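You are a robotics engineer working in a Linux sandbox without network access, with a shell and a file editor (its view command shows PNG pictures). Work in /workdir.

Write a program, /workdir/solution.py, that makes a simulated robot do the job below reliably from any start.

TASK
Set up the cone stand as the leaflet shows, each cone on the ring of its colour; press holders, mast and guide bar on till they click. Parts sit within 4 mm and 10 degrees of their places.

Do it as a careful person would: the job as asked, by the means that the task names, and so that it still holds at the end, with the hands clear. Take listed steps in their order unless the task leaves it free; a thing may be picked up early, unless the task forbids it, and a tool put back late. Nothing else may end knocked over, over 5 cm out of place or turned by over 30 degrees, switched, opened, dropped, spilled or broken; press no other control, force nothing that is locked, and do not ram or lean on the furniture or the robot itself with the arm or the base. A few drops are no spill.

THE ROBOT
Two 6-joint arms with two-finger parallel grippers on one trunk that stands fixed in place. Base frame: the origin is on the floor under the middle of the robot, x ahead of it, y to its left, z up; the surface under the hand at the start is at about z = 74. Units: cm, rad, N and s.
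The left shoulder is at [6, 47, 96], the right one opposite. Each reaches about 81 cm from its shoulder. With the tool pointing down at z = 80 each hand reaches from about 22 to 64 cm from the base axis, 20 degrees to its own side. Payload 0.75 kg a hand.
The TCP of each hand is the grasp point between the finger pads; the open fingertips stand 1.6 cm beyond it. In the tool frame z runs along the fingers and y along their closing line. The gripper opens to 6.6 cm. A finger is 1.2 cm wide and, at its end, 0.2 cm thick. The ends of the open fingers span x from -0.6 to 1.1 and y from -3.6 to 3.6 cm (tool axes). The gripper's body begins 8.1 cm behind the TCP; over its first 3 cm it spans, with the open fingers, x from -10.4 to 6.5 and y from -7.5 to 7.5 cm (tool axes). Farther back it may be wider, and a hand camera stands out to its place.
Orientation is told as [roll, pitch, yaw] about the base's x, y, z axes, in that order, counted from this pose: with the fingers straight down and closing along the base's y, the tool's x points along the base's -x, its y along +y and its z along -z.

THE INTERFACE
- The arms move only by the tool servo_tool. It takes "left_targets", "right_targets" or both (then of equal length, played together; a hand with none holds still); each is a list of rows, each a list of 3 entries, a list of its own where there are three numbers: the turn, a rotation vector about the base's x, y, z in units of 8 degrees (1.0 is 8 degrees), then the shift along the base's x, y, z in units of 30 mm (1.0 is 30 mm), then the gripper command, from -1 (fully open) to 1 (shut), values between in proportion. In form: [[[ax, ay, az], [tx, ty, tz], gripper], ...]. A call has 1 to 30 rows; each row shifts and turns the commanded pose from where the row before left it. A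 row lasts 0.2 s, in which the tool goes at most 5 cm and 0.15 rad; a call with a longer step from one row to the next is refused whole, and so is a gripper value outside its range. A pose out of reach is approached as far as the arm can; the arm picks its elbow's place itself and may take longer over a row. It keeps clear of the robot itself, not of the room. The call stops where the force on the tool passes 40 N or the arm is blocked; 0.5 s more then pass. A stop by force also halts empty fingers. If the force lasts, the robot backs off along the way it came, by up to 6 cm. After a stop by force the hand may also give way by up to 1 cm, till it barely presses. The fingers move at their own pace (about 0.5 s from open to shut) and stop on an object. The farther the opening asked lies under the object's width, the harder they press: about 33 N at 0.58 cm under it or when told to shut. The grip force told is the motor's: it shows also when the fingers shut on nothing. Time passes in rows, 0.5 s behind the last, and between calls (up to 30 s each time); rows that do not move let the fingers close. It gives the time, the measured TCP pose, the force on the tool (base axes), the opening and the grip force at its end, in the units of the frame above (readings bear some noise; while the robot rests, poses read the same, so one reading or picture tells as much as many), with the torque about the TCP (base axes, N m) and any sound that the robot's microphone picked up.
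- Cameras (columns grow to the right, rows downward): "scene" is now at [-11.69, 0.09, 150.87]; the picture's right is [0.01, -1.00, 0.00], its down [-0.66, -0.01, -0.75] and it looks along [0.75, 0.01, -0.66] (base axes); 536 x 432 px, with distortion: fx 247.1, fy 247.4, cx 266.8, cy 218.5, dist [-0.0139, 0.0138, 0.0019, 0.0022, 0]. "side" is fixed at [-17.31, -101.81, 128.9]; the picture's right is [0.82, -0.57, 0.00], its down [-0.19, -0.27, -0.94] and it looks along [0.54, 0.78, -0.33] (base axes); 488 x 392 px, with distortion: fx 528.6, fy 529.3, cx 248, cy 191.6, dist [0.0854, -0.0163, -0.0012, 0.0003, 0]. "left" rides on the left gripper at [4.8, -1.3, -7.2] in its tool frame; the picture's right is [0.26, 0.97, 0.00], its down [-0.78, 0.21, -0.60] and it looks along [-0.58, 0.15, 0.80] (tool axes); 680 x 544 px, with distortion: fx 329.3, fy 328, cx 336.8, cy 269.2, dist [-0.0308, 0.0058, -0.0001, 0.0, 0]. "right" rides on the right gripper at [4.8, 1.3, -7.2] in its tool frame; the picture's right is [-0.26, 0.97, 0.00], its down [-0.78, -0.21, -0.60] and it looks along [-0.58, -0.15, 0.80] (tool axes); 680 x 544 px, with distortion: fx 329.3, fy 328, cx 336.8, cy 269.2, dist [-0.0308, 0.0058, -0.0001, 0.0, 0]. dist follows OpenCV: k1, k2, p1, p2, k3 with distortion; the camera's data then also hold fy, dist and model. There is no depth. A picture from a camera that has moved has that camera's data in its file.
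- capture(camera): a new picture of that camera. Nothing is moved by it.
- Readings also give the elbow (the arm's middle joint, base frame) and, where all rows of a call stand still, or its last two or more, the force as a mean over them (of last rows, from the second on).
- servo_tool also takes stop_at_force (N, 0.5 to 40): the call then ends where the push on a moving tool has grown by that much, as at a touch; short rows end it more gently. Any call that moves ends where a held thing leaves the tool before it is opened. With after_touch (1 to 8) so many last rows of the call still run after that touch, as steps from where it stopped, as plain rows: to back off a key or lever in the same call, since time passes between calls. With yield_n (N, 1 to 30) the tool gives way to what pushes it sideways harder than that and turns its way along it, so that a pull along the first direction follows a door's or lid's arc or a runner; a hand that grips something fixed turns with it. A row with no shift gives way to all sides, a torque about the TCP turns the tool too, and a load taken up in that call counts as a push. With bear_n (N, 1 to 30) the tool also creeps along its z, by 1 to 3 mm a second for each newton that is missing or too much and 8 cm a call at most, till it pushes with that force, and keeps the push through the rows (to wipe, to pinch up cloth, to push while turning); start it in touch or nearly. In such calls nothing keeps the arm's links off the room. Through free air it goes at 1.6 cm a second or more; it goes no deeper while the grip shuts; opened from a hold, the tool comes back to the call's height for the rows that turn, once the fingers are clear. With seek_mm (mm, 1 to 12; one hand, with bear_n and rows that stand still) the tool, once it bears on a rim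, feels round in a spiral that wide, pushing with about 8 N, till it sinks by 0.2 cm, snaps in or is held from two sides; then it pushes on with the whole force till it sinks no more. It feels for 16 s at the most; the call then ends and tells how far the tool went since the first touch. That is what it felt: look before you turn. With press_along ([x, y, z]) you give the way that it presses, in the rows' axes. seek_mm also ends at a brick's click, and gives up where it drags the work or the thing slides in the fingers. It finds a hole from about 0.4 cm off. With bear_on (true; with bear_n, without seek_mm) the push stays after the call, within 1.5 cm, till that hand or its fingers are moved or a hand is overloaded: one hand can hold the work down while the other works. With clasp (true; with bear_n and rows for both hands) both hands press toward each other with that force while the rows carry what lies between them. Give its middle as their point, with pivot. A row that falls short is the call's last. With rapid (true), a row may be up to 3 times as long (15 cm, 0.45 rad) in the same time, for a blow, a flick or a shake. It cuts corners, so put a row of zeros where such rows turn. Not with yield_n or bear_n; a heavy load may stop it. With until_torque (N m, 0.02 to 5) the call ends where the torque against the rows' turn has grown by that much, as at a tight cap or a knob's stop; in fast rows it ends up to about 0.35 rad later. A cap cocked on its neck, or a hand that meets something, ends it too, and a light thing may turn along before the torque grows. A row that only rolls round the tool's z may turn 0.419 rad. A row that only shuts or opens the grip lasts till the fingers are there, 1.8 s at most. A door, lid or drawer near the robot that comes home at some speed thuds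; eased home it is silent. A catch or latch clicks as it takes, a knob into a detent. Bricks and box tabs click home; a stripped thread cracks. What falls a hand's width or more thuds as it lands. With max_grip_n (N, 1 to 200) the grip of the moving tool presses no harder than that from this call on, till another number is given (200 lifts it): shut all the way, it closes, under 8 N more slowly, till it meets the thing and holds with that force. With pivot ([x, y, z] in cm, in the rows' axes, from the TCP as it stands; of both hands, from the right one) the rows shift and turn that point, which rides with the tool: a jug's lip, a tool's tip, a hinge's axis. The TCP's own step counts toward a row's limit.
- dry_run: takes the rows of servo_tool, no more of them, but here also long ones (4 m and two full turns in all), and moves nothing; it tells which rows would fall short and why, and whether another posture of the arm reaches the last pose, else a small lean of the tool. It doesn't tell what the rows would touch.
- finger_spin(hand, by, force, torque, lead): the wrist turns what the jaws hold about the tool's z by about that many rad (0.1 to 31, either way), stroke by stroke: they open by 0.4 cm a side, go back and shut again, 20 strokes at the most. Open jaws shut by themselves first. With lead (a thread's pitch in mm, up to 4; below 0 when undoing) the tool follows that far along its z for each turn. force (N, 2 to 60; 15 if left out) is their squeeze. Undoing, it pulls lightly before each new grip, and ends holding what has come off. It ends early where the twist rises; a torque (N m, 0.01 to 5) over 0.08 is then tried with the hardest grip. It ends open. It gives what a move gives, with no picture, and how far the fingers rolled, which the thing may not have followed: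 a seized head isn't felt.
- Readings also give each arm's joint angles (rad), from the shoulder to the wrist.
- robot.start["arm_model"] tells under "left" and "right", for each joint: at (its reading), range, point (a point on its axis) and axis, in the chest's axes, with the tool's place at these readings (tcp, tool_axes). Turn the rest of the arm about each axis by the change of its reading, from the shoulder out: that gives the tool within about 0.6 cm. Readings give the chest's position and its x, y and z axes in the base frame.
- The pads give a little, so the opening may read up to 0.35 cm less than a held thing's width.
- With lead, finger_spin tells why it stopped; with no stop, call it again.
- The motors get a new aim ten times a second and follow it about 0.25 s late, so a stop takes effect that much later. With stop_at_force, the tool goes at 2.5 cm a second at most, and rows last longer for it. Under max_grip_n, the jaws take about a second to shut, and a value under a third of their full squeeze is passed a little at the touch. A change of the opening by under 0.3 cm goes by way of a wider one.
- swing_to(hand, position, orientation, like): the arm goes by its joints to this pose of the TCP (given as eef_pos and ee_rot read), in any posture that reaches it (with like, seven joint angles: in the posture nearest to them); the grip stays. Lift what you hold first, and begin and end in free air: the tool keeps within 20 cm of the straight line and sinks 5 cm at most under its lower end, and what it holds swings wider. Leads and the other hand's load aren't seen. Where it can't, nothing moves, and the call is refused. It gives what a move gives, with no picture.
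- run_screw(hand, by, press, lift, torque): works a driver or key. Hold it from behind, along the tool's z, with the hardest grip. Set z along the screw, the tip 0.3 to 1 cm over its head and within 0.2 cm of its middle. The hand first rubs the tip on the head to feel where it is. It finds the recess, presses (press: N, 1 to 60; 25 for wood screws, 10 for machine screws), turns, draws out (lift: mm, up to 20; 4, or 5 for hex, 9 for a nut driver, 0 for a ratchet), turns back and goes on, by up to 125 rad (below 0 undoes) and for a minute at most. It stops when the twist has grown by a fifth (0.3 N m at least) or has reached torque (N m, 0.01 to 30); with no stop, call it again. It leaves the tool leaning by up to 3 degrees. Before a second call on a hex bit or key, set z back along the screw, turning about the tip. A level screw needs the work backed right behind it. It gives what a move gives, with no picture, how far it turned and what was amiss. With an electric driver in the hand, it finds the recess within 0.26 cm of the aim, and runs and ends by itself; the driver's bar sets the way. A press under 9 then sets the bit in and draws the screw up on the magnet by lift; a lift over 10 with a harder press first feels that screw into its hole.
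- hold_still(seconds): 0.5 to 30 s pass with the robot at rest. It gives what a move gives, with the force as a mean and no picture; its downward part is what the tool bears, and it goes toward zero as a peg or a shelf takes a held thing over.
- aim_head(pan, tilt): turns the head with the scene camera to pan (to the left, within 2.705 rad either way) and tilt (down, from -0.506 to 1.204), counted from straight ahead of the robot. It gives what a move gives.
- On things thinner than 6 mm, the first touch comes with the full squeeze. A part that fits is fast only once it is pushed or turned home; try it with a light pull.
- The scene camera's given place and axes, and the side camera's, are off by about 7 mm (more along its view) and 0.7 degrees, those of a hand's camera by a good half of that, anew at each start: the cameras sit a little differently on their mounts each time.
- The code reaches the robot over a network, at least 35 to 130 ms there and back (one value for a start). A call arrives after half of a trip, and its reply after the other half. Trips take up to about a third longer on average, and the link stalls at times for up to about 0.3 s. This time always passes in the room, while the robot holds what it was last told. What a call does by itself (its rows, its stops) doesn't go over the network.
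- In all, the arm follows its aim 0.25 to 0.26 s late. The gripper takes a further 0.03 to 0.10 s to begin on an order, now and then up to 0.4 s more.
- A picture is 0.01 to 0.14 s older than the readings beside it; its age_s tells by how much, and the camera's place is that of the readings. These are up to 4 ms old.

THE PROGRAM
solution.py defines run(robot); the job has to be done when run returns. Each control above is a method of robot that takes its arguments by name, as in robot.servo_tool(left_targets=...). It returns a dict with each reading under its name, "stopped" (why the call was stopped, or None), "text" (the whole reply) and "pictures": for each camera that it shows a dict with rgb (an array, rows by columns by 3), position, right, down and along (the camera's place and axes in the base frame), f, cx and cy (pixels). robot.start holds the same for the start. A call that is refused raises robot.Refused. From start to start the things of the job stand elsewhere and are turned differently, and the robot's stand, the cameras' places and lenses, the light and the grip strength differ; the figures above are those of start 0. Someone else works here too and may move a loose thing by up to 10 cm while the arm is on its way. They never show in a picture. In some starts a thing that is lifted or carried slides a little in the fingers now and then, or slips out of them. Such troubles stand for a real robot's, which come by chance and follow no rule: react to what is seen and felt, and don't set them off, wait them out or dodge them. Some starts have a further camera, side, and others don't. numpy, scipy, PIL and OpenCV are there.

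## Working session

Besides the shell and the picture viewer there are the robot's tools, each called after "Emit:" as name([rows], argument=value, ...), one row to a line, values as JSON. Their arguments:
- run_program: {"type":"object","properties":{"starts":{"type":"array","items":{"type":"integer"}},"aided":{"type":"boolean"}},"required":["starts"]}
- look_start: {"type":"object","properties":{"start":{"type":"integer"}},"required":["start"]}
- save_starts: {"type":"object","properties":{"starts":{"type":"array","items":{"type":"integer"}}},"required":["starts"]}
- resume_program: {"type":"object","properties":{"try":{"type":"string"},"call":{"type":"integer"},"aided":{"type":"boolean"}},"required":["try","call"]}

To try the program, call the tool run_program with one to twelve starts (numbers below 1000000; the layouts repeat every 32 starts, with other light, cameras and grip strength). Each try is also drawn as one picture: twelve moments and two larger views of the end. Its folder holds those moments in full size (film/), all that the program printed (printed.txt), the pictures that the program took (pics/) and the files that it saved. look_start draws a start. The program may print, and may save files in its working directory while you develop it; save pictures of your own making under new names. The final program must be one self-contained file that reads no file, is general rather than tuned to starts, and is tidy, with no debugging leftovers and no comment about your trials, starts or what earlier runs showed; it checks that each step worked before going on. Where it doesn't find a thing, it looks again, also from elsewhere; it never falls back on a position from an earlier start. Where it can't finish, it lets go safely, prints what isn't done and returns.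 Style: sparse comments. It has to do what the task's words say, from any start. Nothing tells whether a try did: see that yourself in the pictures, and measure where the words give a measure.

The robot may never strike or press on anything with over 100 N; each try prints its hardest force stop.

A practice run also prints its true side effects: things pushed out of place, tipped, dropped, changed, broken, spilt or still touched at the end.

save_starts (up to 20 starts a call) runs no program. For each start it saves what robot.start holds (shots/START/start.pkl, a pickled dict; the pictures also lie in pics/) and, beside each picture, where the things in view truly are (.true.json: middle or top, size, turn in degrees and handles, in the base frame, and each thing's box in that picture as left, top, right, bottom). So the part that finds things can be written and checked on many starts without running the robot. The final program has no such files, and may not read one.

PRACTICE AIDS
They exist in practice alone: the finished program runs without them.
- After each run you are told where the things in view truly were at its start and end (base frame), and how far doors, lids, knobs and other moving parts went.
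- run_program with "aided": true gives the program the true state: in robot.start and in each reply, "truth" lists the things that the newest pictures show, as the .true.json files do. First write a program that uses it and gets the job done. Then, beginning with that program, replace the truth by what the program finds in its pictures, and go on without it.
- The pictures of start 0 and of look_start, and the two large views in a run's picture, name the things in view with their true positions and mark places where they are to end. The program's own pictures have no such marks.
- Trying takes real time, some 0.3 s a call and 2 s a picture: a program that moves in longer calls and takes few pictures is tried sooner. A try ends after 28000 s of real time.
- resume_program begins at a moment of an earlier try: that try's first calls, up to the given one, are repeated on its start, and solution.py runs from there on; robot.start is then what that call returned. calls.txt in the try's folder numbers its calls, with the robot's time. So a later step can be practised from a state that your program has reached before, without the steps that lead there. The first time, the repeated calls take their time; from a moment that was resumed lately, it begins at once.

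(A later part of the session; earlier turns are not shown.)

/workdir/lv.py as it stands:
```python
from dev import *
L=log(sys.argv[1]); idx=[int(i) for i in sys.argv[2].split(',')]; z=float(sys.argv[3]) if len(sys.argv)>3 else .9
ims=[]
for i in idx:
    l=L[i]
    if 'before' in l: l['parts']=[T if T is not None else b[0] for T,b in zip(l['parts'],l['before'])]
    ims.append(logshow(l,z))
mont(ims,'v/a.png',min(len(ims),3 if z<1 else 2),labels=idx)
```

```bash
cd /workdir; grep -n "Trouble" runs/027_start{55,50,35,59}/trace.txt; grep -n "insert the mast\|insert left the mast\|insert right the mast" runs/027_start55/trace.txt; tail -n 130 runs/027_start55/trace.txt | cut -c1-200
```

```text
runs/027_start55/trace.txt:314:Trouble: the left arm can't reach
runs/027_start55/trace.txt:319:Trouble: the guide bar slipped out of the hand
runs/027_start50/trace.txt:283:Trouble: the mast has turned in the hand
runs/027_start35/trace.txt:236:Trouble: no grip on the guide bar
runs/027_start59/trace.txt:79:Trouble: a holder slipped out of the hand
runs/027_start59/trace.txt:182:Trouble: the red cone slipped out of the hand
244:[232 t565 r732] insert right the mast
  look 59 right base None 0.0 0.0 mas+1.00 0.2s
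        mas true [53.2, 5.4, 94.6] tilt 1/0 err [ 0.37 -0.25 -0.06] base [53.0, 5.5] -90.0 err [ 0.37 -0.19]
  look 60 left base True 0.01 0.2 mas+0.99 1.2s
        mas true [53.2, 5.4, 94.6] tilt 1/1 err [ 0.41 -0.17 -0.06] base [53.0, 5.5] -90.0 err [ 0.37 -0.19]
  look 61 left base True 0.07 0.1 mas+0.99 gui+0.85 0.4s
        mas true [53.1, 5.5, 94.7] tilt 1/1 err [ 0.46 -0.16 -0.02] base [53.0, 5.5] -90.0 err [ 0.38 -0.19]
    slide right: F [-0.9, -0.8, -0.9] gap 0.81 off [ 0.01 -0.04  3.14] true [52.9, 5.4, 93.3] tilt 0/0 err [ 0.46 -0.1   0.14] base [53.0, 5.5] -90.0 err [ 0.38 -0.19]
  look 62 left base True 0.02 0.1 mas+0.99 gui+0.85 0.4s
        mas true [52.9, 5.4, 93.3] tilt 0/0 err [ 0.47 -0.14  0.09] base [53.0, 5.5] -90.0 err [ 0.38 -0.19]
    lower right the mast: F [3.0, 3.2, 0.4] gap 0.89 off [-0.17 -0.26  1.19] true [53.0, 5.5, 91.5] tilt 0/1 err [ 0.33 -0.16 -0.02] base [53.0, 5.5] -90.0 err [ 0.38 -0.19]
  look 63 left base True 0.01 0.0 mas+0.92 gui+0.85 1.4s
        mas true [53.0, 5.5, 91.5] tilt 0/1 err [ 0.34 -0.1   0.  ] base [53.0, 5.5] -90.0 err [ 0.42 -0.18]
    slide right: F [-2.2, -2.0, -1.2] gap 0.89 off [-0.38 -0.12  0.06] true [52.7, 5.4, 90.4] tilt 1/0 err [ 0.38 -0.16 -0.04] base [53.0, 5.5] -90.0 err [ 0.42 -0.18]
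    >> heard snap stopped None
    push 4: F [7.2, 8.4, 8.5] moved [ 0.12 -0.03 -0.08]
    press right the mast left: F [7.2, 8.4, 8.5] gap 0.89 off [-0.15 -0.06 -0.02] true [52.8, 5.4, 90.3] tilt 1/0 err [ 0.43 -0.17 -0.02] base [53.0, 5.5] -90.0 err [ 0.42 -0.18]
    slide right: F [1.7, 3.0, 1.2] gap 2.98
    choose_grip the guide bar: 3.23 left pinch [0.   2.6  1.25] z [-0.   -0.64 -0.77] toolz [-0.02 -0.63 -0.78]
[253 t623 r810] take left the guide bar
  look 64 left base None 0.0 0.0 gui-0.86 1.9s
        gui true [36.7, 5.5, 76.3] tilt 0/2 err [ 0.45  0.01 -0.23] base [53.0, 5.5] -90.0 err [ 0.42 -0.18]
[256 t636 r823] search 
  look 65 scene
  look 66 right base True 0.0 0.1  0.2s
      new gui true [36.7, 5.5, 76.3] tilt 0/0 err [ 0.43 -0.19  0.01]
    choose_grip the guide bar: 3.76 left pinch [0.   3.4  1.25] z [ 0.   -0.64 -0.77] toolz [ 0.   -0.64 -0.77]
[262 t657 r841] take left the guide bar
  look 67 left base None 0.0 0.0 gui-0.90 1.8s
        gui true [36.7, 5.5, 76.3] tilt 0/0 err [ 0.43 -0.19  0.01] base [53.0, 5.5] -90.0 err [ 0.43 -0.23]
[264 t663 r849] search 
  look 68 scene
  look 69 right base True 0.04 0.1  0.2s
      new gui true [36.7, 5.5, 76.3] tilt 0/0 err [ 0.44 -0.19 -0.01]
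    choose_grip the guide bar: 4.23 left pinch [0.   2.6  1.25] z [-0.   -0.64 -0.77] toolz [ 0.   -0.64 -0.76]
[270 t684 r867] take left the guide bar
  look 70 left base None 0.0 0.0 gui-0.89 1.5s
        gui true [36.7, 5.5, 76.3] tilt 0/0 err [ 0.44 -0.19 -0.01] base [53.0, 5.5] -90.0 err [ 0.43 -0.23]
[272 t690 r875] search 
  look 71 scene
  look 72 right base True 0.04 0.1  0.2s
      new gui true [36.7, 5.5, 76.3] tilt 0/0 err [ 0.46 -0.2  -0.01]
    choose_grip the guide bar: 3.93 left pinch [0.   3.4  1.25] z [-0.   -0.64 -0.77] toolz [ 0.   -0.64 -0.77]
[278 t711 r894] take left the guide bar
  look 73 left base None 0.0 0.0 gui-0.91 1.6s
        gui true [36.7, 5.5, 76.3] tilt 0/0 err [ 0.46 -0.2  -0.01] base [53.0, 5.5] -90.0 err [ 0.45 -0.24]
    slide left: F [-0.7, -0.1, 0.4] gap 3.55
    slide left: F [-0.8, 0.4, -0.6] gap 3.55
    slide left: F [-0.1, 0.4, -1.6] gap 1.23
  look 74 left base None 0.0 0.0 gui+0.91 0.2s
        gui true [36.7, 5.5, 80.6] tilt 0/2 err [ 0.39 -0.11 -0.2 ] base [53.0, 5.5] -90.0 err [ 0.45 -0.24]
[285 t726 r913] insert left the guide bar
  look 75 left base True 0.07 0.1 gui+0.92 0.7s
        gui true [53.1, 5.4, 105.8] tilt 2/1 err [ 0.36 -0.11 -0.03] base [53.0, 5.5] -90.0 err [ 0.46 -0.26]
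  look 76 right base True 0.04 0.1 gui+0.96 0.4s
        gui true [53.0, 5.5, 105.8] tilt 2/3 err [ 0.41 -0.25 -0.  ] base [53.0, 5.5] -90.0 err [ 0.45 -0.27]
        seated mas True [np.float64(0.93)] true [53.0, 5.5, 90.3] tilt 0/0 err [ 0.37 -0.26 -0.08] base [53.0, 5.5] -90.0 err [ 0.45 -0.27]
  look 77 right base True 0.1 0.1 gui+0.85 2.1s
        gui true [53.0, 5.5, 105.9] tilt 2/4 err [ 0.36 -0.28 -0.05] base [53.0, 5.5] -90.0 err [ 0.46 -0.25]
        seated mas True [np.float64(0.95)] true [53.0, 5.5, 90.3] tilt 0/0 err [ 0.43 -0.23 -0.08] base [53.0, 5.5] -90.0 err [ 0.46 -0.25]
    slide left: F [7.3, -3.4, 1.3] gap 1.23 off [ 0.02 -0.07  1.32] true [53.0, 5.4, 104.1] tilt 3/1 err [ 0.37 -0.2  -0.03] base [53.0, 5.5] -90.0 err [ 0.46 -0.25]
  look 78 right base True 0.01 0.0 gui+0.87 2.1s
        gui true [53.0, 5.4, 104.1] tilt 3/0 err [ 0.36 -0.21 -0.07] base [53.0, 5.5] -90.0 err [ 0.46 -0.25]
        seated mas True [np.float64(0.93)] true [53.0, 5.5, 90.3] tilt 0/0 err [ 0.44 -0.23 -0.08] base [53.0, 5.5] -90.0 err [ 0.46 -0.25]
    push 4: F [5.1, -3.1, 5.5] moved [-0.04  0.   -0.01]
    push 8: F [-3.8, -0.7, 2.4] moved [-0.06  0.03 -0.95]
    lower left the guide bar: F [-3.8, -0.7, 2.4] gap 1.23 off [-0.12  0.16 -0.3 ] true [53.0, 5.6, 103.1] tilt 8/3 err [ 0.26 -0.2  -0.65] base [53.0, 5.5] -90.0 err [ 0.46 -0.25]
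  look 79 right base True 0.01 0.0 gui+0.88 3.2s
        gui true [53.0, 5.6, 103.1] tilt 8/8 err [ 0.32 -0.18 -0.  ] base [53.0, 5.5] -90.0 err [ 0.46 -0.22]
        seated mas True [np.float64(0.96)] true [53.0, 5.5, 90.3] tilt 0/0 err [ 0.45 -0.18 -0.07] base [53.0, 5.5] -90.0 err [ 0.46 -0.22]
Trouble: the left arm can't reach
  look 80 left base True 0.05 0.1 gui+0.90 2.3s
        gui true [53.0, 5.6, 103.1] tilt 8/11 err [ 0.42 -0.06  0.11] base [53.0, 5.5] -90.0 err [ 0.44 -0.24]
[302 t765 r990] hand_over left the guide bar
    >> heard snap stopped stopped in row 13 (left hand): the held thing left the tool; the commanded pose is now the measured one
Trouble: the guide bar slipped out of the hand
[306 t786 r1026] inspect the guide bar
  look 81 left base True 0.03 0.0 gui+0.86 1.9s
        gui true [54.4, 4.9, 102.8] tilt 0/1 err [ 0.48 -0.16 -0.13] base [54.4, 4.9] -97.0 err [ 0.45 -0.12]
[308 t789 r1032] search 
  look 82 scene
    choose_grip the guide bar: 3.30 left pinch [ 0.   -2.6   1.25] z [1. 0. 0.] toolz [ 0.97 -0.22  0.02]
[311 t798 r1038] take left the guide bar
  look 83 left base True 0.03 0.1 gui+0.91 2.0s
        gui true [54.4, 4.9, 102.8] tilt 0/4 err [ 0.36 -0.11 -0.1 ] base [54.4, 4.9] -97.0 err [ 0.45 -0.16]
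    slide left: F [-0.9, 1.2, 1.6] gap 3.59
    slide left: F [-0.3, 0.7, -0.2] gap 3.59
    >> heard pop stopped None
    slide left: F [-0.2, -0.8, -1.7] gap 0.72 off [ 0.02 -0.13  1.65] true [54.4, 4.8, 104.5] tilt 2/3 err [ 0.34 -0.12 -0.1 ] base [54.4, 4.9] -97.0 err [ 0.45 -0.16]
  look 84 left base None 0.0 0.0 gui+0.75 2.0s
        gui true [54.4, 4.8, 104.5] tilt 2/5 err [ 0.22 -0.21 -0.05] base [54.4, 4.9] -97.0 err [ 0.45 -0.16]
[319 t816 r1061] insert left the guide bar
  look 85 left base None 0.0 0.0 gui+0.77 1.5s
        gui true [54.4, 5.1, 105.8] tilt 3/0 err [ 0.26 -0.25 -0.05] base [54.4, 4.9] -97.0 err [ 0.45 -0.16]
        seated mas True [np.float64(0.93)] true [54.4, 4.9, 90.3] tilt 0/0 err [ 0.44 -0.14 -0.  ] base [54.4, 4.9] -97.0 err [ 0.45 -0.16]
  look 86 right base True 0.05 0.1 gui+0.93 1.5s
        gui true [54.4, 5.1, 105.9] tilt 2/0 err [ 0.29 -0.47  0.03] base [54.4, 4.9] -97.0 err [ 0.46 -0.22]
        seated mas True [np.float64(1.0)] true [54.4, 4.9, 90.3] tilt 0/0 err [ 0.49 -0.18  0.  ] base [54.4, 4.9] -97.0 err [ 0.46 -0.22]
  look 87 right base True 0.03 0.1 gui+0.80 2.4s
        gui true [54.4, 5.1, 106.0] tilt 2/1 err [ 0.38 -0.33 -0.  ] base [54.4, 4.9] -97.0 err [ 0.46 -0.23]
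        seated mas True [np.float64(0.9)] true [54.4, 4.9, 90.3] tilt 0/0 err [ 0.5  -0.19  0.  ] base [54.4, 4.9] -97.0 err [ 0.46 -0.23]
    slide left: F [0.2, -0.3, 0.7] gap 0.69 off [-0.09 -0.14  2.47] true [54.5, 4.9, 105.2] tilt 2/1 err [ 0.28 -0.34  0.02] base [54.4, 4.9] -97.0 err [ 0.46 -0.23]
  look 88 right base True 0.01 0.0 gui+0.80 1.7s
        gui true [54.5, 4.9, 105.2] tilt 2/1 err [ 0.3  -0.32  0.01] base [54.4, 4.9] -97.0 err [ 0.46 -0.24]
        seated mas True [np.float64(0.98)] true [54.4, 4.9, 90.3] tilt 0/0 err [ 0.49 -0.2   0.  ] base [54.4, 4.9] -97.0 err [ 0.46 -0.24]
    push 4: F [0.7, -0.1, 4.0] moved [-0.01 -0.   -0.36]
    lower left the guide bar: F [0.7, -0.1, 4.0] gap 0.69 off [-0.09 -0.12  0.13] true [54.4, 4.9, 102.9] tilt 4/2 err [ 0.4  -0.35 -0.02] base [54.4, 4.9] -97.0 err [ 0.46 -0.24]
  look 89 right base True 0.0 0.0 gui+0.85 1.4s
        gui true [54.4, 4.9, 102.9] tilt 4/2 err [ 0.43 -0.35 -0.02] base [54.4, 4.9] -97.0 err [ 0.43 -0.21]
        seated mas True [np.float64(0.92)] true [54.4, 4.9, 90.3] tilt 0/0 err [ 0.48 -0.18 -0.  ] base [54.4, 4.9] -97.0 err [ 0.43 -0.21]
    >> heard snap stopped None
    slide left: F [-0.7, 1.0, -2.8] gap 0.7 off [-0.07 -0.1   0.06] true [54.4, 4.9, 102.8] tilt 0/0 err [ 0.39 -0.3   0.01] base [54.4, 4.9] -97.0 err [ 0.43 -0.21]
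    press left the guide bar right: F [-0.7, 1.0, -2.8] gap 0.7 off [-0.07 -0.1   0.06] true [54.4, 4.9, 102.8] tilt 0/0 err [ 0.39 -0.3   0.01] base [54.4, 4.9] -97.0 err [ 0.43 -0.21]
    slide left: F [0.7, -1.2, 0.4] gap 3.4
[336 t856 r1128] review 
  look 90 scene
[341 t873 r1144] inspect the yellow cone
  look 91 left base True 0.01 0.1 yel+0.73 0.5s
        yel true [55.9, 16.8, 83.1] tilt 0/0 err [ 0.48 -0.28 -0.05] base [54.4, 4.9] -97.0 err [ 0.45 -0.23]
[343 t877 r1149] inspect the green cone
  look 92 left base True 0.02 0.1 gre+0.80 0.4s
        gre true [55.0, 9.6, 83.2] tilt 0/0 err [ 0.46 -0.18 -0.08] base [54.4, 4.9] -97.0 err [ 0.43 -0.22]
[345 t880 r1153] inspect the red cone
  look 93 right base True 0.05 0.1 red+0.79 0.6s
        red true [53.8, 0.1, 83.2] tilt 0/0 err [ 0.43 -0.24 -0.06] base [54.4, 4.9] -97.0 err [ 0.38 -0.26]
[348 t891 r1165] inspect the blue cone
  look 94 right base True 0.05 0.1 blu+0.71 0.5s
        blu true [52.9, -7.0, 83.1] tilt 0/0 err [ 0.41 -0.28 -0.  ] base [54.4, 4.9] -97.0 err [ 0.4  -0.26]
[351 t902 r1175] finish 
The cone stand is set up.
sim 902 real 1176 cpu 134 looks 95 fmax 14
```

```bash
cd /workdir; cat rep.py | cut -c1-250; cat src/f_plan.py
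```

```text
# replays logged looks
from fake import *
def rig_at(L,i,n=0,prev=True):
    l=L[i]; j=Job(Fake(n)); s=L[i-1] if prev else l
    j.errors.x=s['x'].copy(); j.errors.cov=s['cov'].copy(); j.room.board=l['board']; j.room.leaflet=l['leaflet']; j.base_touched=True
    for a,(q,gap,T,m) in zip(j.arms,l['arms']): a.q=q; a.gap=gap; a.mount=m
    arm=getattr(j,l['cam']); 
    if prev and np.abs(arm.q-s['arms'][arm.side>0][0]).max()>.12: j.errors.moved_far(arm)
    for p,T in zip(j.parts,l['parts']):
        if T is None: continue
        loc=inv(l['B'])@T; p.put(T); p.blur(.2,2)
        if p.kind.round and abs(loc[0,3])<.3 and abs(loc[2,3])<.5 and min(abs(loc[1,3]-y) for y in PIN_Y.values())<.3 and loc[2,2]>.9999: p.bearer=j.errors; p.local=loc; p.fitted=True
    v=logview(l); v.T=arm.tool()@arm.mount
    return j,arm,v


# ---------------------------------------------------------------- choosing grips and viewpoints

BACK = 7.0
PARKED = np.array([0.0, -0.35, 1.75, 0.0, 1.5, 0.0])


def backed(T, d):
    return T @ pose(-d * EZ)


def best_first(scores, count):
    """Indices of the highest finite scores."""
    order = np.argsort(-scores, axis=None)[:count]
    return [np.unravel_index(i, scores.shape) for i in order if np.isfinite(scores.flat[i])]


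def rate_stops(room, arm, tools, gap, bodies, lift, back=BACK, slack=0.0):
    """Scores tool poses that the open hand comes to, or leaves, along its fingers; it must also reach lift higher."""
    shape, tools = tools.shape[:-2], tools.reshape(-1, 4, 4)
    stops = arm.solve(np.array([backed(tools, k * back) for k in (0, 0.3, 0.65, 1)] + [shifted(tools, lift * EZ)]))
    ease = arm.ease(stops).min(0) + slack
    good = np.flatnonzero((ease > 0) & (np.abs(stops - stops[0]).max((0, 2)) < 0.7))
    clear = np.full(len(tools), 1.0)
    for q, wanted in zip(stops, (0, 0.1, 0.25, 0.4)):
        if len(good):
            clear[good] = np.minimum(clear[good], room.clearance(arm, q[good], gap, bodies) - wanted + 1.5 * slack)
            good = good[clear[good] > 0]
    scores = np.full(len(tools), -np.inf)
    scores[good] = np.sqrt(ease[good]) + 2 * np.sqrt(clear[good]) - 0.1 * np.abs(stops[0, good, 3])
    return scores.reshape(shape)


def rate_picks(room, arm, part):
    """Scores, by grip and turn, for taking a part from where it lies."""
    kind = part.kind
    tools = part.T @ kind.turns @ (kind.grips @ pose(-0.4 * ~kind.firm[:, None] * EZ))[:, None]
    scores = rate_stops(room, arm, tools, kind.wide, room.bodies(), 4.5)
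    if scores.max() < 0.7:
        scores = rate_stops(room, arm, tools, kind.wide, room.bodies(), 4.5, slack=0.2) - 2
    return scores + kind.likings[:, None] / 2


def rate_seats(room, arm, part, seat, more=()):
    """Scores, by grip and turn, for lowering a part into a seat and letting go of it."""
    kind = part.kind
    bodies = room.bodies([part]) + [(kind.solids, seat), *more]
    scores = rate_stops(room, arm, seat @ kind.turns @ kind.grips[:, None], kind.narrow, bodies, kind.entry + 2.2, 4.5)
    return scores + np.where(kind.steady, kind.likings / 2, -np.inf)[:, None]


def best_turn(room, arm, part, seat):
    """The turn in which the part, as it is held now, goes best into the seat; None if in none."""
    kind = part.kind
    tools = seat @ kind.turns @ inv(part.local)
    for slack in (0, 0.2):
        scores = rate_stops(room, arm, tools, kind.narrow, room.bodies([part]), kind.entry + 2.2, 4.5, slack)
        if np.isfinite(scores).any():
            return kind.turns[scores.argmax()]
    return None


def plan_handover(room, giver, part, held, wishes):
    """Where to hold a part out and how the other hand takes it: (score, giver's joints, grip, turn), or None.

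    held is the giver's grip, wishes are scores for the taker's grips."""
    kind, taker = part.kind, giver.other
    turns = np.arange(0, len(kind.turns), 1 + kind.round)
    pairs = np.array([(g, t) for g, in best_first(wishes, 600 // len(turns)) for t in turns]).reshape(-1, 2)
    if not len(pairs):
        return None
    grips = kind.turns[pairs[:, 1]] @ kind.grips[pairs[:, 0]]
    mine, theirs = (hand_balls(arm.side, kind.wide) for arm in (giver, taker))
    gaps = np.min([apart(apply(backed(grips, d), theirs[:, :3]), theirs[:, 3] + theirs[:, 4],
                         apply(held, mine[:, :3]), mine[:, 3] + mine[:, 4]) for d in (0, 3)], 0)
    own = np.min([distances([(kind.solids, pose())], apply(backed(grips, d), theirs[:, :3]), 9) - theirs[:, 3] - theirs[:, 4]
                  for d in (0, 3)], (0, 2))
    worth = np.where((gaps > 0.5) & (own > 0.1), wishes[pairs[:, 0]] + np.minimum(gaps, 2.5) / 2, -np.inf)
    chosen = [i for i, in best_first(worth, 60)]
    if not chosen:
        return None
    pairs, grips, worth = pairs[chosen], grips[chosen], worth[chosen]

    base = room.errors.frame()[:3, 3]
    spots = np.c_[room.random.uniform(max(base[0] - 21, 27), base[0] - 3, 2500), room.random.uniform(-14, 14, 2500),
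                  room.random.uniform(90, 106, 2500)]
    R = Rotation.from_quat(room.random.normal(size=(2500, 4))).as_matrix()
    stations = pose(spots - R @ kind.middle, R)
    q = giver.solve(stations @ held)
    ease = np.minimum(giver.ease(q), giver.ease(giver.solve(backed(stations @ held, 5))))
    stations, q, ease, spots = (a[ease > 0.3] for a in (stations, q, ease, spots))
    if not len(q):
        return None
    bodies = room.bodies([part])
    clear = room.clearance(giver, q, kind.wide, bodies, held, kind.shell)
    tools = stations[:, None] @ grips
    taking = np.minimum(taker.ease(taker.solve(tools)), taker.ease(taker.solve(backed(tools, BACK))))
    eyes = (backed(tools, BACK) @ taker.mount)[..., :3, 3]
    sights = unit(tools[..., :3, 3] - eyes)
    behind = eyes[..., 0] + sights[..., 0] * (eyes[..., 2] - BOARD_Z) / np.maximum(-sights[..., 2], 0.01) - base[0]
    before_wood = soft(-sights[..., 2], 0.2, 0.6) * soft(np.abs(behind + 7), 17, 10)
    scores = worth + taking + 0.8 * before_wood + (ease - spots[:, 2] / 20 + 4.5 - 0.15 * np.abs(q[:, 3]))[:, None]
    for s, g in best_first(np.where((taking > 0.3) & (clear > 2.2)[:, None], scores, -np.inf), 40):
        there = room.standing(giver, q[s])
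        stops = taker.solve(np.array([backed(tools[s, g], d) for d in (0, 3, BACK)]))
        arms = apart(*(a[:, -11:] if a.ndim > 1 else a[-11:] for a in taker.balls(stops, kind.wide)), *there)
        if np.ptp(stops, axis=0).max() < 0.7 and arms.min() > 1.5 \
                and room.clearance(taker, stops, kind.wide, bodies).min() > 2:
            return scores[s, g], q[s], pairs[g, 0], pairs[g, 1]
    return None


def plan_rests(room, arm, part, taker, lean):
    """Poses, best first, in which the held part can be put down in a free place, within the taker's reach."""
    kind, count = part.kind, 6000
    rests = np.array([R for R, _ in kind.rests if abs(R[2, 2]) > 0.99 or abs(R[2, 2]) < 0.3])
    upright = rests[:, 2, 2] > 0.99
    spin = room.random.integers(2, size=count) * np.pi if kind is BAR_KIND else room.random.uniform(0, 2 * np.pi, count)
    odds = np.where(upright, 1 / max(upright.sum(), 1), 0.5 / len(rests))
    R = rests[room.random.choice(len(rests), count, p=odds / odds.sum())] @ about(2, spin)
    R = Rotation.from_rotvec(lean * unit(room.random.normal(size=(count, 3)))).as_matrix() @ R
    T = pose(apply(room.board, room.random.uniform([-14, -42, 0], [14, 42, 0], (count, 3))) - R @ kind.middle, R)
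    P = apply(T, np.concatenate([piece.points[::2] for piece in part.pieces]))
    T[:, 2, 3] += room.ground(P[:, 0]) - P[..., 2].min(1)
    T = T[arm.ease(arm.solve(T @ inv(part.local))) > 0.1][:700]
    if not len(T):
        return []
    P = apply(T, kind.shell[:, :3])
    level = np.ptp([room.ground(P + d) for d in ring(1.5, n=4)], axis=(0, 2)) == 0
    free = distances(room.obstacles([part]), P, 5).min(1)
    scores = rate_stops(room, arm, T @ inv(part.local), kind.narrow, room.bodies([part]), 4, 4.5)
    far = np.maximum(np.linalg.norm(P.mean(1) - taker.shoulder, axis=1) - 58, 0)
    scores = np.where(level & (free > 2), scores + free / 3 + 2 * T[:, 2, 2] - far / 4, -np.inf)
    return [T[i] for i, in best_first(scores, 14)]


def plan_view(room, arm, points, distance, along, insist=1.0, later=None):
    """Joints from which the hand camera sees the points, from about that far and along about that direction.

    later are joints that the other arm will go to meanwhile."""
    target, eye = points.mean(0), arm.mount[:3, 3]
    sight = arm.mount[:3, :3] @ unit(np.array([0, -0.3, 1]))
    heading, tilt, roll, scale = (a.ravel() for a in np.meshgrid(
        np.arange(0, 360, 15), np.arange(0, 91, 15), (0, 60, -60, 120, -120, 180), (0.85, 1, 1.25, 1.6)))
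    R = about(2, heading * DEG) @ about(1, np.pi - tilt * DEG) @ about(2, roll * DEG)
    tools = pose(target - (R @ (eye + (distance * scale)[:, None] * sight)[..., None])[..., 0], R)
    q = arm.solve(tools)
    scores = np.minimum(arm.ease(q), 0.6) + 2 * insist * (R @ sight) @ unit(along) - 2 * np.abs(np.log(scale))
    scores = np.where(arm.ease(q) > 0.1, scores - 0.08 * np.abs(q - arm.q).sum(1), -np.inf)
    chosen = [i for i, in best_first(scores, 500)]
    if not chosen:
        return None
    tools, q, scores = tools[chosen], q[chosen], scores[chosen]
    other = room.standing(arm.other)
    clear = np.minimum(room.clearance(arm, q, arm.span, room.bodies(wary=later is None), other=other),
                       room.clearance(arm, q, arm.span, [], other=room.standing(arm.other, later)))
    if clear.max() < 1.5:
        return None
    tools, q, scores = (a[clear >= min(clear.max(), 2.2)] for a in (tools, q, scores))
    local, eyes = apply(inv(tools), points), apply(tools, [eye])
    C = apply(inv(arm.mount), local)
    seen = (np.abs(C[..., :2]) < C[..., 2:] * [0.9, 0.7]).all(-1)
    for piece in finger_model(arm.span)[1]:
        seen &= ~piece.hides(eye, local.reshape(-1, 3), 0.2).reshape(seen.shape)
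    rays = points[:, None] + unit(eyes - points)[:, :, None] * np.r_[1.8:8:1.0, 8.5:0.8 * distance:1.5][:, None]
    seen &= distances(room.bodies(), rays, 0.5).min(-1) > 0.05
    seen &= apart(rays.reshape(seen.size, -1, 3), 0, other[0], other[1] - 0.3).reshape(seen.shape) > 0
    return q[np.argmax(scores + 5 * seen.mean(1))]
```

```bash
cd /workdir; cat src/e_space.py; python3 lv.py 027_start55 64,67,79,80 2>&1 | tail -3
```

```text
# ---------------------------------------------------------------- free space

FAR = 3.0
TABLE = [Solid(both(300), both(300), (0, TABLE_Z))]
TRUNK = [Solid((-80, 18.5), both(70), (60, 83.5))] + [frustum(11, 8, 83, 97, y, 6) for y in both(47)]
WALL = [Solid(both(200), (69, 200), both(200))]
UNKNOWN = ([Solid(both(300), both(300), (0, BOARD_Z + 11))], pose())


def distances(bodies, P, reach):
    """Distance from each point to the nearest body (solids, pose), where that is under reach."""
    flat, reach = P.reshape(-1, 3), np.broadcast_to(reach, P.shape[:-1]).ravel()
    out = reach.copy()
    low, high = flat.min(0) - reach.max(), flat.max(0) + reach.max()
    for solids, T in bodies:
        middles, halves = apply(T, [s.middle for s in solids]), np.array([s.half for s in solids]) @ np.abs(T[:3, :3]).T
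        least, most = (middles - halves).min(0) - 0.5, (middles + halves).max(0) + 0.5
        if (least > high).any() or (most < low).any():
            continue
        near = np.flatnonzero(flat[:, 2] - reach < most[2])
        near = near[(np.maximum(least - flat[near], flat[near] - most).max(1) < reach[near])]
        if len(near):
            local = apply(inv(T), flat[near])
            out[near] = np.minimum(out[near], np.min([s.distance(local) for s in solids], 0))
    return out.reshape(P.shape[:-1])


def apart(A, radii, B, others):
    """Least gap between each set of balls in A (sets, balls, 3) and the balls B."""
    flat = A.reshape(-1, 3)
    squares = (flat ** 2).sum(1)[:, None] - 2 * flat @ B.T + (B ** 2).sum(1)
    return ((np.sqrt(np.maximum(squares, 0)) - others).min(1).reshape(A.shape[:-1]) - radii).min(-1)


def stretch(a, b, step):
    return np.linspace(a, b, int(np.abs(b - a).max() / step) + 2)


class Room:
    """What stands where, and ways through it."""

    def __init__(self, errors, parts):
        self.errors, self.parts = errors, parts
        self.board = self.leaflet = None
        self.unsure = True
        self.random = np.random.default_rng(0)

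    def obstacles(self, without=()):
        """What stands on the table and the board."""
        if self.board is None:
            return [([Solid((55, 150), both(60), (0, 101))], pose())]
        fixed = [(RESTS, self.board), (LEAFLET_SOLIDS, self.leaflet), (BASE_SOLIDS, self.errors.frame())]
        return fixed + [(p.kind.solids, p.T) for p in self.parts if p.known and p not in without]

    def bodies(self, without=(), wary=False):
        """Everything solid; if wary, also the space in which a missing part may be."""
        furniture = [] if self.board is None else [([BOARD_SOLID], self.board), (WALL, self.board)]
        return [(TABLE, pose()), (TRUNK, pose())] + furniture + self.obstacles(without) + [UNKNOWN] * bool(wary and self.unsure)

    def ground(self, P):
        """Height of the table, the board or the base under points."""
        over = lambda T, solid: (np.abs(apply(inv(T), P)[..., :2]) < solid.half[:2]).all(-1)
        return np.select([over(self.errors.frame(), BASE_SOLIDS[0]), over(self.board, BOARD_SOLID)], [BASE_Z, BOARD_Z], TABLE_Z)

    def clearance(self, arm, q, gap, bodies, grip=None, shell=None, other=None):
        """Room (cm, FAR at most) round the arm at each row of q; other is the other arm's balls."""
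        P, radii = arm.balls(q, gap, grip, shell)
        room = (distances(bodies, P, radii + FAR) - radii).min(1)
        return room if other is None else np.minimum(room, apart(P, radii, *other))

    def standing(self, arm, q=None):
        P, radii = arm.balls((arm.q if q is None else q)[None], arm.gap)
        return P[0], radii

    def route(self, arm, goal, margin):
        """Joint waypoints to goal that keep the margin, except where the two ends have less."""
        load, other, ends = arm.load, self.standing(arm.other), np.array([arm.q, goal])
        grip, shell = (inv(load.local), load.kind.shell) if load else (None, None)
        bodies = self.bodies([load], self.clearance(arm, ends, arm.span, [UNKNOWN], grip, shell).min() > 0)
        room = lambda q: self.clearance(arm, q, arm.span, bodies, grip, shell, other)
        marks = lambda q: arm.balls(q, arm.gap, grip, shell)[0][:, ::6]
        end_room, end_marks = room(ends), marks(ends)

        def free(q):
            away = np.linalg.norm(marks(q)[:, None] - end_marks, axis=-1).min(-1)
            return room(q) >= np.minimum((end_room - 0.3 + 0.2 * away).min(1), margin)

        exits = arm.solve(np.concatenate([shifted(backed(arm.tool(ends), d * back), d * np.array(way)) for d in (4, 9, 15)
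                                          for back, way in ((1, (0, 0, 0)), (0, EZ), (0.7, 0.7 * EZ), (0, (-0.8, 0, 0.6)))]))
        nodes, blocked, open_ways = ends, [], set()
        for width in (0, 0.15, 0.3, 0.5, 0.8):
            if width:
                share = self.random.uniform(-0.1, 1.1, (160, 1)).clip(0, 1)
                q = ends[0] + share * (ends[1] - ends[0]) + width * self.random.normal(size=(160, 6)) * [0.6, 1, 1, 1, 1, 1]
                q = np.r_[exits, q] if len(nodes) == 2 else q
                q = q[(arm.ease(q) > 0) & (q[:, 2] > LOWEST[2] + 0.1 * margin)]
                nodes = np.r_[nodes, q[free(q)][:55]] if len(q) else nodes
            spots = np.c_[marks(nodes).reshape(len(nodes), -1) / 3, 6 * nodes]
            cost = np.linalg.norm(spots[:, None] - spots, axis=-1) + 3
            for _ in range(60):
                for a, b in blocked:
                    cost[a, b] = cost[b, a] = np.inf
                before = dijkstra(cost, indices=1, return_predecessors=True)[1]
                if before[0] < 0:
                    break
                chain = [0]
                while chain[-1] != 1:
                    chain.append(before[chain[-1]])
                for a, b in zip(chain, chain[1:]):
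                    if (a, b) not in open_ways and not free(stretch(nodes[a], nodes[b], 0.025)).all():
                        blocked.append((a, b))
                        break
                    open_ways.add((a, b))
                else:
                    return nodes[chain]
        return None
```

View /workdir/v/a.png

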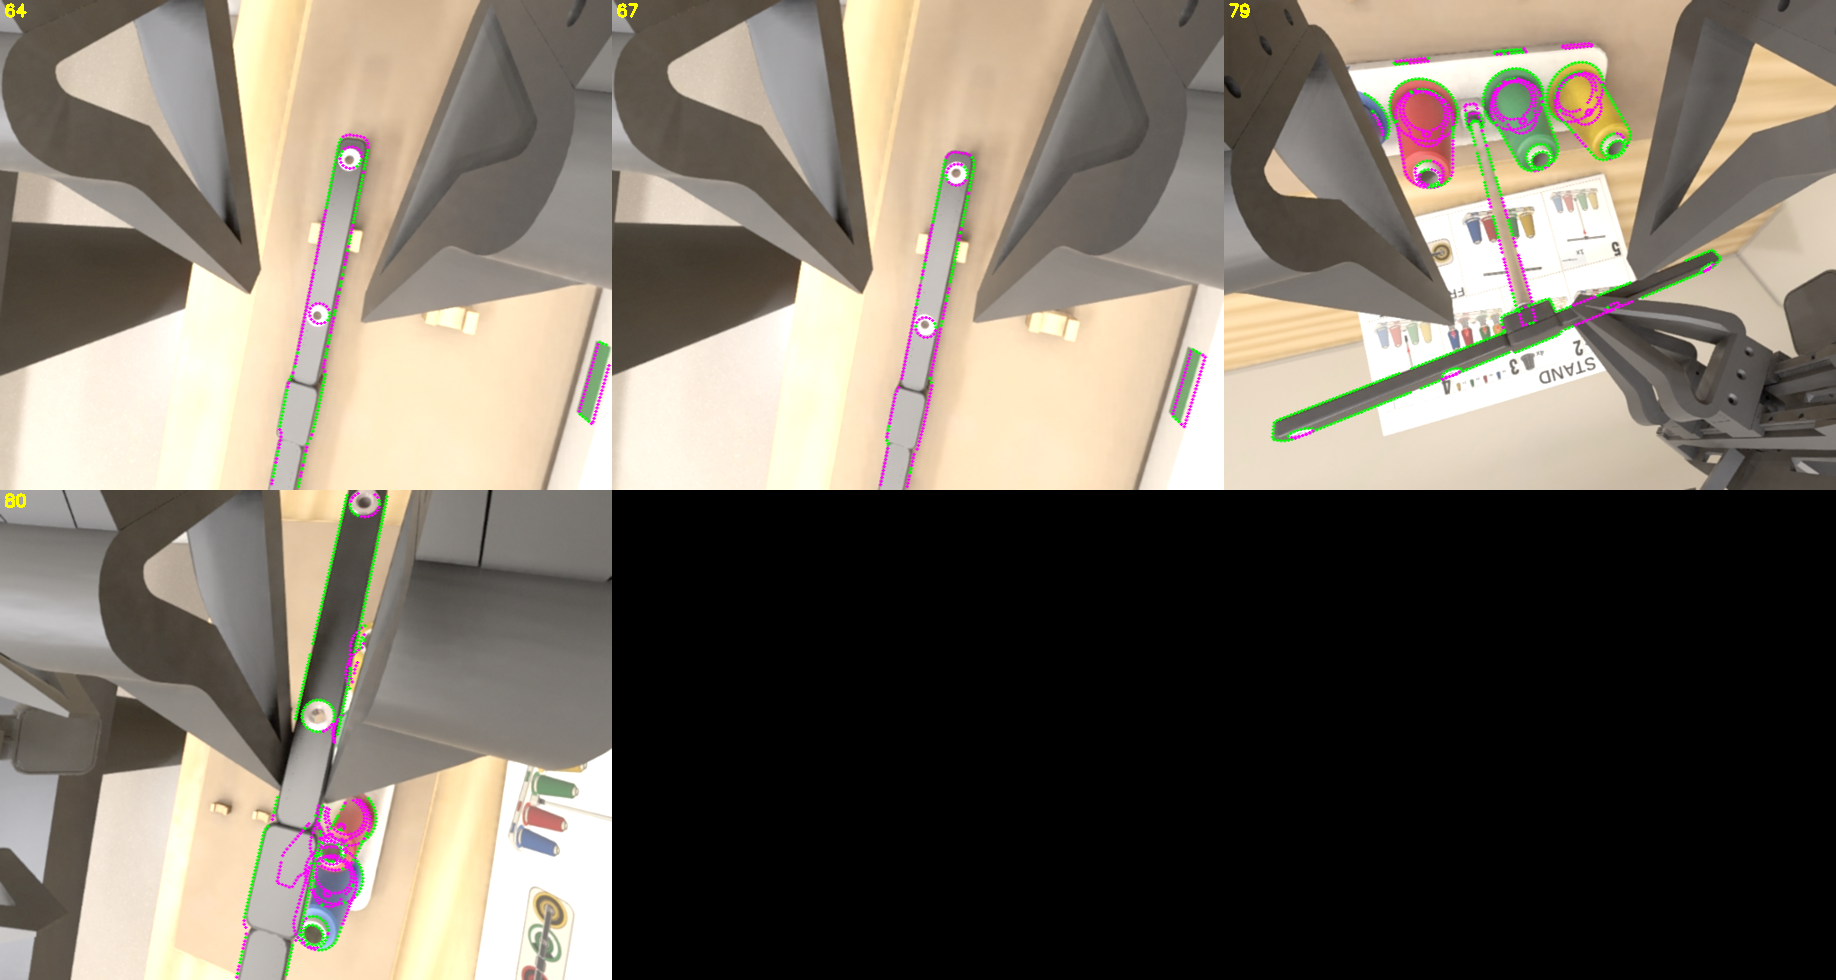

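```bash
cd /workdir; sed -n 225,345p runs/027_start50/trace.txt | sed 's/ base \[.*//' | cut -c1-170; echo ......; sed -n 228,256p runs/027_start35/trace.txt | sed 's/ base \[.*//' | cut -c1-170
```

```text
    slide left: F [-2.4, 1.6, -1.8] gap 0.82
  look 55 left base True 0.01 0.0 mas+0.95 gui+0.80 0.5s
        mas true [42.6, 5.8, 80.8] tilt 90/91 err [-0.46  1.09  0.24]
[235 t584 r721] hand_over left the mast
[235 t584 r721] set_down left the mast
  look 56 left base None 0.0 0.0 mas+0.96 0.2s
        mas true [48.1, 46.6, 78.3] tilt 89/90 err [-0.93  0.93  0.04]
    slide left: F [-2.0, 0.4, -1.8] gap 0.82
    slide left: F [-1.1, 0.1, 2.8] gap 0.82
    slide left: F [0.9, 0.7, -1.5] gap 3.05
    choose_grip the mast: 3.22 left pinch [-0.13  0.48 14.  ] z [ 0.24 -0.91 -0.34] toolz [-0.27 -0.21 -0.94]
[243 t605 r747] take left the mast
  look 57 left base None 0.0 0.0 mas+0.82 2.2s
        mas true [48.4, 46.2, 74.7] tilt 91/90 err [-1.08  1.09  0.01]
    slide left: F [1.0, -0.3, -0.2] gap 3.43
    slide left: F [0.5, 0.6, -0.9] gap 3.43
    slide left: F [4.0, 0.7, -1.3] gap 0.87
  look 58 left base None 0.0 0.0 mas+0.92 0.6s
        mas true [48.2, 46.3, 78.9] tilt 91/92 err [-0.91  0.98 -0.02]
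[250 t618 r763] hand_over left the mast
[250 t618 r763] set_down left the mast
  look 59 left base None 0.0 0.0 mas+0.93 0.3s
        mas true [40.7, 42.3, 78.9] tilt 89/90 err [-0.84  0.87 -0.08]
    slide left: F [-1.7, 0.6, -1.2] gap 0.87
    slide left: F [-3.7, 1.3, 3.8] gap 0.87
    slide left: F [2.3, 0.3, -0.8] gap 3.05
    choose_grip the mast: 3.01 left pinch [ 0.   0.5 16.5] z [-0.   -0.94 -0.34] toolz [-0.35 -0.04 -0.94]
[257 t633 r781] take left the mast
  look 60 left base None 0.0 0.0 mas+0.92 1.3s
        mas true [40.6, 42.5, 74.7] tilt 91/91 err [-0.62  1.06  0.03]
    slide left: F [0.8, 0.3, 0.2] gap 3.45
    slide left: F [2.4, -0.8, -0.9] gap 3.45
    slide left: F [1.8, 0.1, -0.8] gap 0.86
  look 61 left base None 0.0 0.0 mas+0.72 0.9s
        mas true [40.7, 42.7, 79.1] tilt 91/92 err [-0.58  1.07 -0.11]
[264 t646 r796] hand_over left the mast
[264 t646 r796] set_down left the mast
  look 62 left base None 0.0 0.0 mas+0.66 1.0s
        mas true [61.7, 43.5, 79.2] tilt 89/92 err [-1.12  1.64  0.18]
    slide left: F [-0.7, 0.4, 0.1] gap 0.86
    slide left: F [0.8, 0.2, 0.1] gap 0.89
    slide left: F [2.4, 0.3, 0.6] gap 2.99
    choose_grip the mast: 3.77 left pinch [-0.13  0.48 19.  ] z [ 0.24 -0.91 -0.34] toolz [ 0.26 -0.22 -0.94]
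[272 t667 r820] take left the mast
  look 63 left base None 0.0 0.0 mas+0.98 1.0s
        mas true [61.7, 43.2, 74.7] tilt 91/90 err [-0.39  1.   -0.03]
    slide left: F [-1.9, -0.4, 0.2] gap 3.38
    slide left: F [0.5, 0.2, 0.0] gap 3.38
    slide left: F [2.6, 1.3, -1.5] gap 0.9
  look 64 left base None 0.0 0.0 mas+0.96 0.2s
        mas true [61.9, 43.3, 79.2] tilt 91/90 err [-0.63  1.01 -0.06]
[279 t680 r834] insert left the mast
  look 65 left base None 0.0 0.0 mas+0.95 0.1s
        mas true [52.9, 5.3, 94.9] tilt 1/0 err [-0.31  1.17 -0.34]
  look 66 right base True 0.04 0.1 mas+0.98 1.1s
        mas true [52.9, 5.3, 94.9] tilt 1/1 err [-0.14  1.12 -0.12]
  look 67 right base True 0.04 0.3 mas+0.72 0.5s
        mas true [52.9, 5.3, 94.9] tilt 1/1 err [-0.33  1.11  0.05]
Trouble: the mast has turned in the hand
  look 68 left base None 0.0 0.0 mas+0.98 0.1s
        mas true [52.9, 5.3, 94.9] tilt 1/1 err [-0.32  1.11  0.05]
[287 t703 r869] hand_over left the mast
[287 t703 r869] set_down left the mast
  look 69 left base None 0.0 0.0 mas+0.98 0.1s
        mas true [35.6, 42.8, 78.9] tilt 90/90 err [-0.75  0.87 -0.11]
    slide left: F [0.2, -0.1, -0.4] gap 0.9
    slide left: F [-1.0, -0.6, -0.6] gap 0.9
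    slide left: F [0.7, -0.5, -0.8] gap 2.98
    choose_grip the mast: 3.11 left pinch [ 0.   0.5 14. ] z [-0.   -0.82 -0.57] toolz [-0.54  0.21 -0.82]
[297 t730 r897] take left the mast
  look 70 left base None 0.0 0.0 mas+0.94 1.0s
        mas true [35.5, 43.0, 74.5] tilt 90/89 err [-1.89  1.31  0.29]
    slide left: F [-0.5, 0.0, -0.5] gap 3.37
    slide left: F [-0.3, 0.2, -1.1] gap 3.37
    slide left: F [-0.8, 0.8, -2.1] gap 0.91
  look 71 left base None 0.0 0.0 mas+0.71 1.1s
        mas true [35.5, 43.2, 78.8] tilt 90/92 err [-2.06  1.15  0.21]
[304 t742 r914] insert left the mast
  look 72 left base True 0.07 0.1 mas+0.79 0.6s
        mas true [52.9, 5.3, 96.1] tilt 2/1 err [-0.4   1.22 -1.23]
  look 73 right base True 0.06 0.1 mas+1.00 0.9s
        mas true [52.9, 5.3, 96.2] tilt 2/2 err [-0.13  1.11 -0.17]
  look 74 right base True 0.05 0.3 mas+0.84 0.5s
        mas true [52.9, 5.3, 96.2] tilt 2/2 err [-0.18  1.18  0.03]
    slide left: F [-1.9, 1.6, -1.3] gap 0.91 off [0.02 0.05 3.25] true [52.9, 5.5, 93.5] tilt 0/0 err [-0.24  1.15  0.05]
  look 75 right base True 0.01 0.1 mas+0.86 0.4s
        mas true [52.9, 5.5, 93.5] tilt 0/0 err [-0.19  1.18  0.03]
    lower left the mast: F [1.1, -0.2, -0.2] gap 0.91 off [-0.12  0.14  1.53] true [53.1, 5.5, 91.8] tilt 0/2 err [-0.2   1.1   0.03]
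  look 76 right base True 0.01 0.0 mas+0.76 0.6s
        mas true [53.1, 5.5, 91.8] tilt 0/1 err [-0.26  1.07  0.01]
    slide left: F [-0.9, 0.8, -0.7] gap 0.91 off [-0.   -0.01  0.48] true [52.9, 5.5, 90.8] tilt 1/0 err [-0.25  1.12 -0.02]
    >> heard snap stopped None
    push 4: F [-1.7, 0.1, 6.2] moved [ 0.05  0.03 -0.5 ]
    press left the mast right: F [-1.7, 0.1, 6.2] gap 0.91 off [-0.    0.04 -0.02] true [52.9, 5.5, 90.3] tilt 0/0 err [-0.2   1.16 -0.02]
    slide left: F [-0.4, 0.0, -0.2] gap 2.97
    choose_grip the guide bar: 3.60 left pinch [0.   2.6  1.25] z [ 0.   -0.64 -0.77] toolz [ 0.03 -0.65 -0.76]
[323 t789 r983] take left the guide bar
  look 77 left base None 0.0 0.0 gui+0.96 0.2s
        gui true [36.7, 5.5, 76.3] tilt 0/1 err [-0.38  0.87  0.01]
    slide left: F [-0.9, 0.7, -1.2] gap 3.57
    slide left: F [1.9, -1.0, 0.3] gap 3.57
    slide left: F [0.1, 0.2, -0.7] gap 1.15
  look 78 left base None 0.0 0.0 gui+0.93 0.3s
        gui true [36.7, 5.4, 80.8] tilt 2/3 err [-0.34  0.9  -0.11]
[333 t810 r1005] hand_over left the guide bar
  look 79 left base None 0.0 0.0 gui+0.87 2.2s
        gui true [38.1, 9.4, 90.8] tilt 66/71 err [-0.82  0.77 -0.13]
[335 t814 r1013] take right the guide bar
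  look 80 right base True 0.01 0.0 gui+0.95 1.5s
        gui true [38.0, 9.4, 90.8] tilt 66/71 err [-0.33  0.99  0.11]
    slide right: F [-3.7, -5.5, -1.3] gap 3.57
    slide right: F [0.1, -0.3, -0.2] gap 3.57
    slide left: F [-0.8, -0.1, -0.8] gap 3.58
  look 81 right base True 0.01 0.1 gui+0.95 0.3s
        gui true [38.2, 9.5, 90.9] tilt 69/69 err [-0.4   1.02  0.08]
[343 t834 r1037] insert right the guide bar
  look 82 right base None 0.0 0.0 gui+0.89 0.2s
        gui true [52.9, 5.9, 105.1] tilt 1/1 err [-0.25  1.1   0.1 ]
        seated mas True [np.float64(0.53), np.float64(0.69)] true [53.0, 5.5, 90.3] tilt 0/0 err [-0.75  1.51  0.  ]
  look 83 left base True 0.11 0.1 gui+0.93 0.3s
        gui true [52.9, 5.9, 105.2] tilt 1/2 err [-0.16  1.04 -0.03]
......
    lower left the mast: F [1.0, -1.6, 1.2] gap 0.86 off [-0.13  0.77  0.56] true [48.0, 5.7, 90.8] tilt 1/2 err [0.08 0.58 0.05]
  look 55 right base True 0.0 0.0 mas+1.00 0.7s
        mas true [48.0, 5.7, 90.8] tilt 1/1 err [0.19 0.49 0.01]
    slide left: F [1.5, 0.4, -1.0] gap 0.86 off [ 0.11 -0.01  0.47] true [47.9, 5.6, 90.8] tilt 1/0 err [ 0.18  0.43 -0.03]
    >> heard snap stopped None
    push 4: F [0.9, -1.5, 7.4] moved [-0.05 -0.   -0.49]
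    press left the mast right: F [0.9, -1.5, 7.4] gap 0.86 off [ 0.13  0.08 -0.02] true [47.9, 5.6, 90.3] tilt 1/0 err [ 0.14  0.44 -0.02]
    slide left: F [0.5, -0.5, -0.7] gap 2.96
Trouble: no grip on the guide bar
[229 t571 r731] search 
  look 56 scene
  look 57 right base True 0.03 0.1  0.3s
      new gui true [29.5, 13.3, 76.1] tilt 0/1 err [0.12 0.35 0.09]
    choose_grip the guide bar: 3.85 left pinch [0.   2.6  1.25] z [-0.   -0.64 -0.77] toolz [ 0.03 -0.64 -0.77]
[237 t602 r757] take left the guide bar
  look 58 left base None 0.0 0.0 gui+0.97 0.2s
        gui true [29.5, 13.3, 76.1] tilt 0/1 err [0.13 0.45 0.03]
    slide left: F [0.5, -0.3, -0.6] gap 3.6
    slide left: F [-1.6, 0.6, 0.3] gap 3.6
    slide left: F [0.3, 0.6, -2.0] gap 1.19
  look 59 left base None 0.0 0.0 gui+0.91 1.8s
        gui true [29.6, 13.3, 80.7] tilt 0/2 err [ 0.01  0.39 -0.09]
[244 t617 r773] insert left the guide bar
  look 60 left base False 0.0 0.0 gui+0.81 2.5s
        gui true [48.1, 5.4, 106.1] tilt 1/0 err [-0.12  0.39 -0.03]
  look 61 right base True 0.12 0.1 gui+0.94 0.4s
        gui true [48.1, 5.4, 106.1] tilt 1/2 err [0.16 0.31 0.06]
        seated mas True [np.float64(0.91)] true [48.0, 5.5, 90.3] tilt 0/0 err [ 0.18  0.34 -0.05]
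  look 62 right base True 0.09 0.2 gui+0.86 2.0s
```

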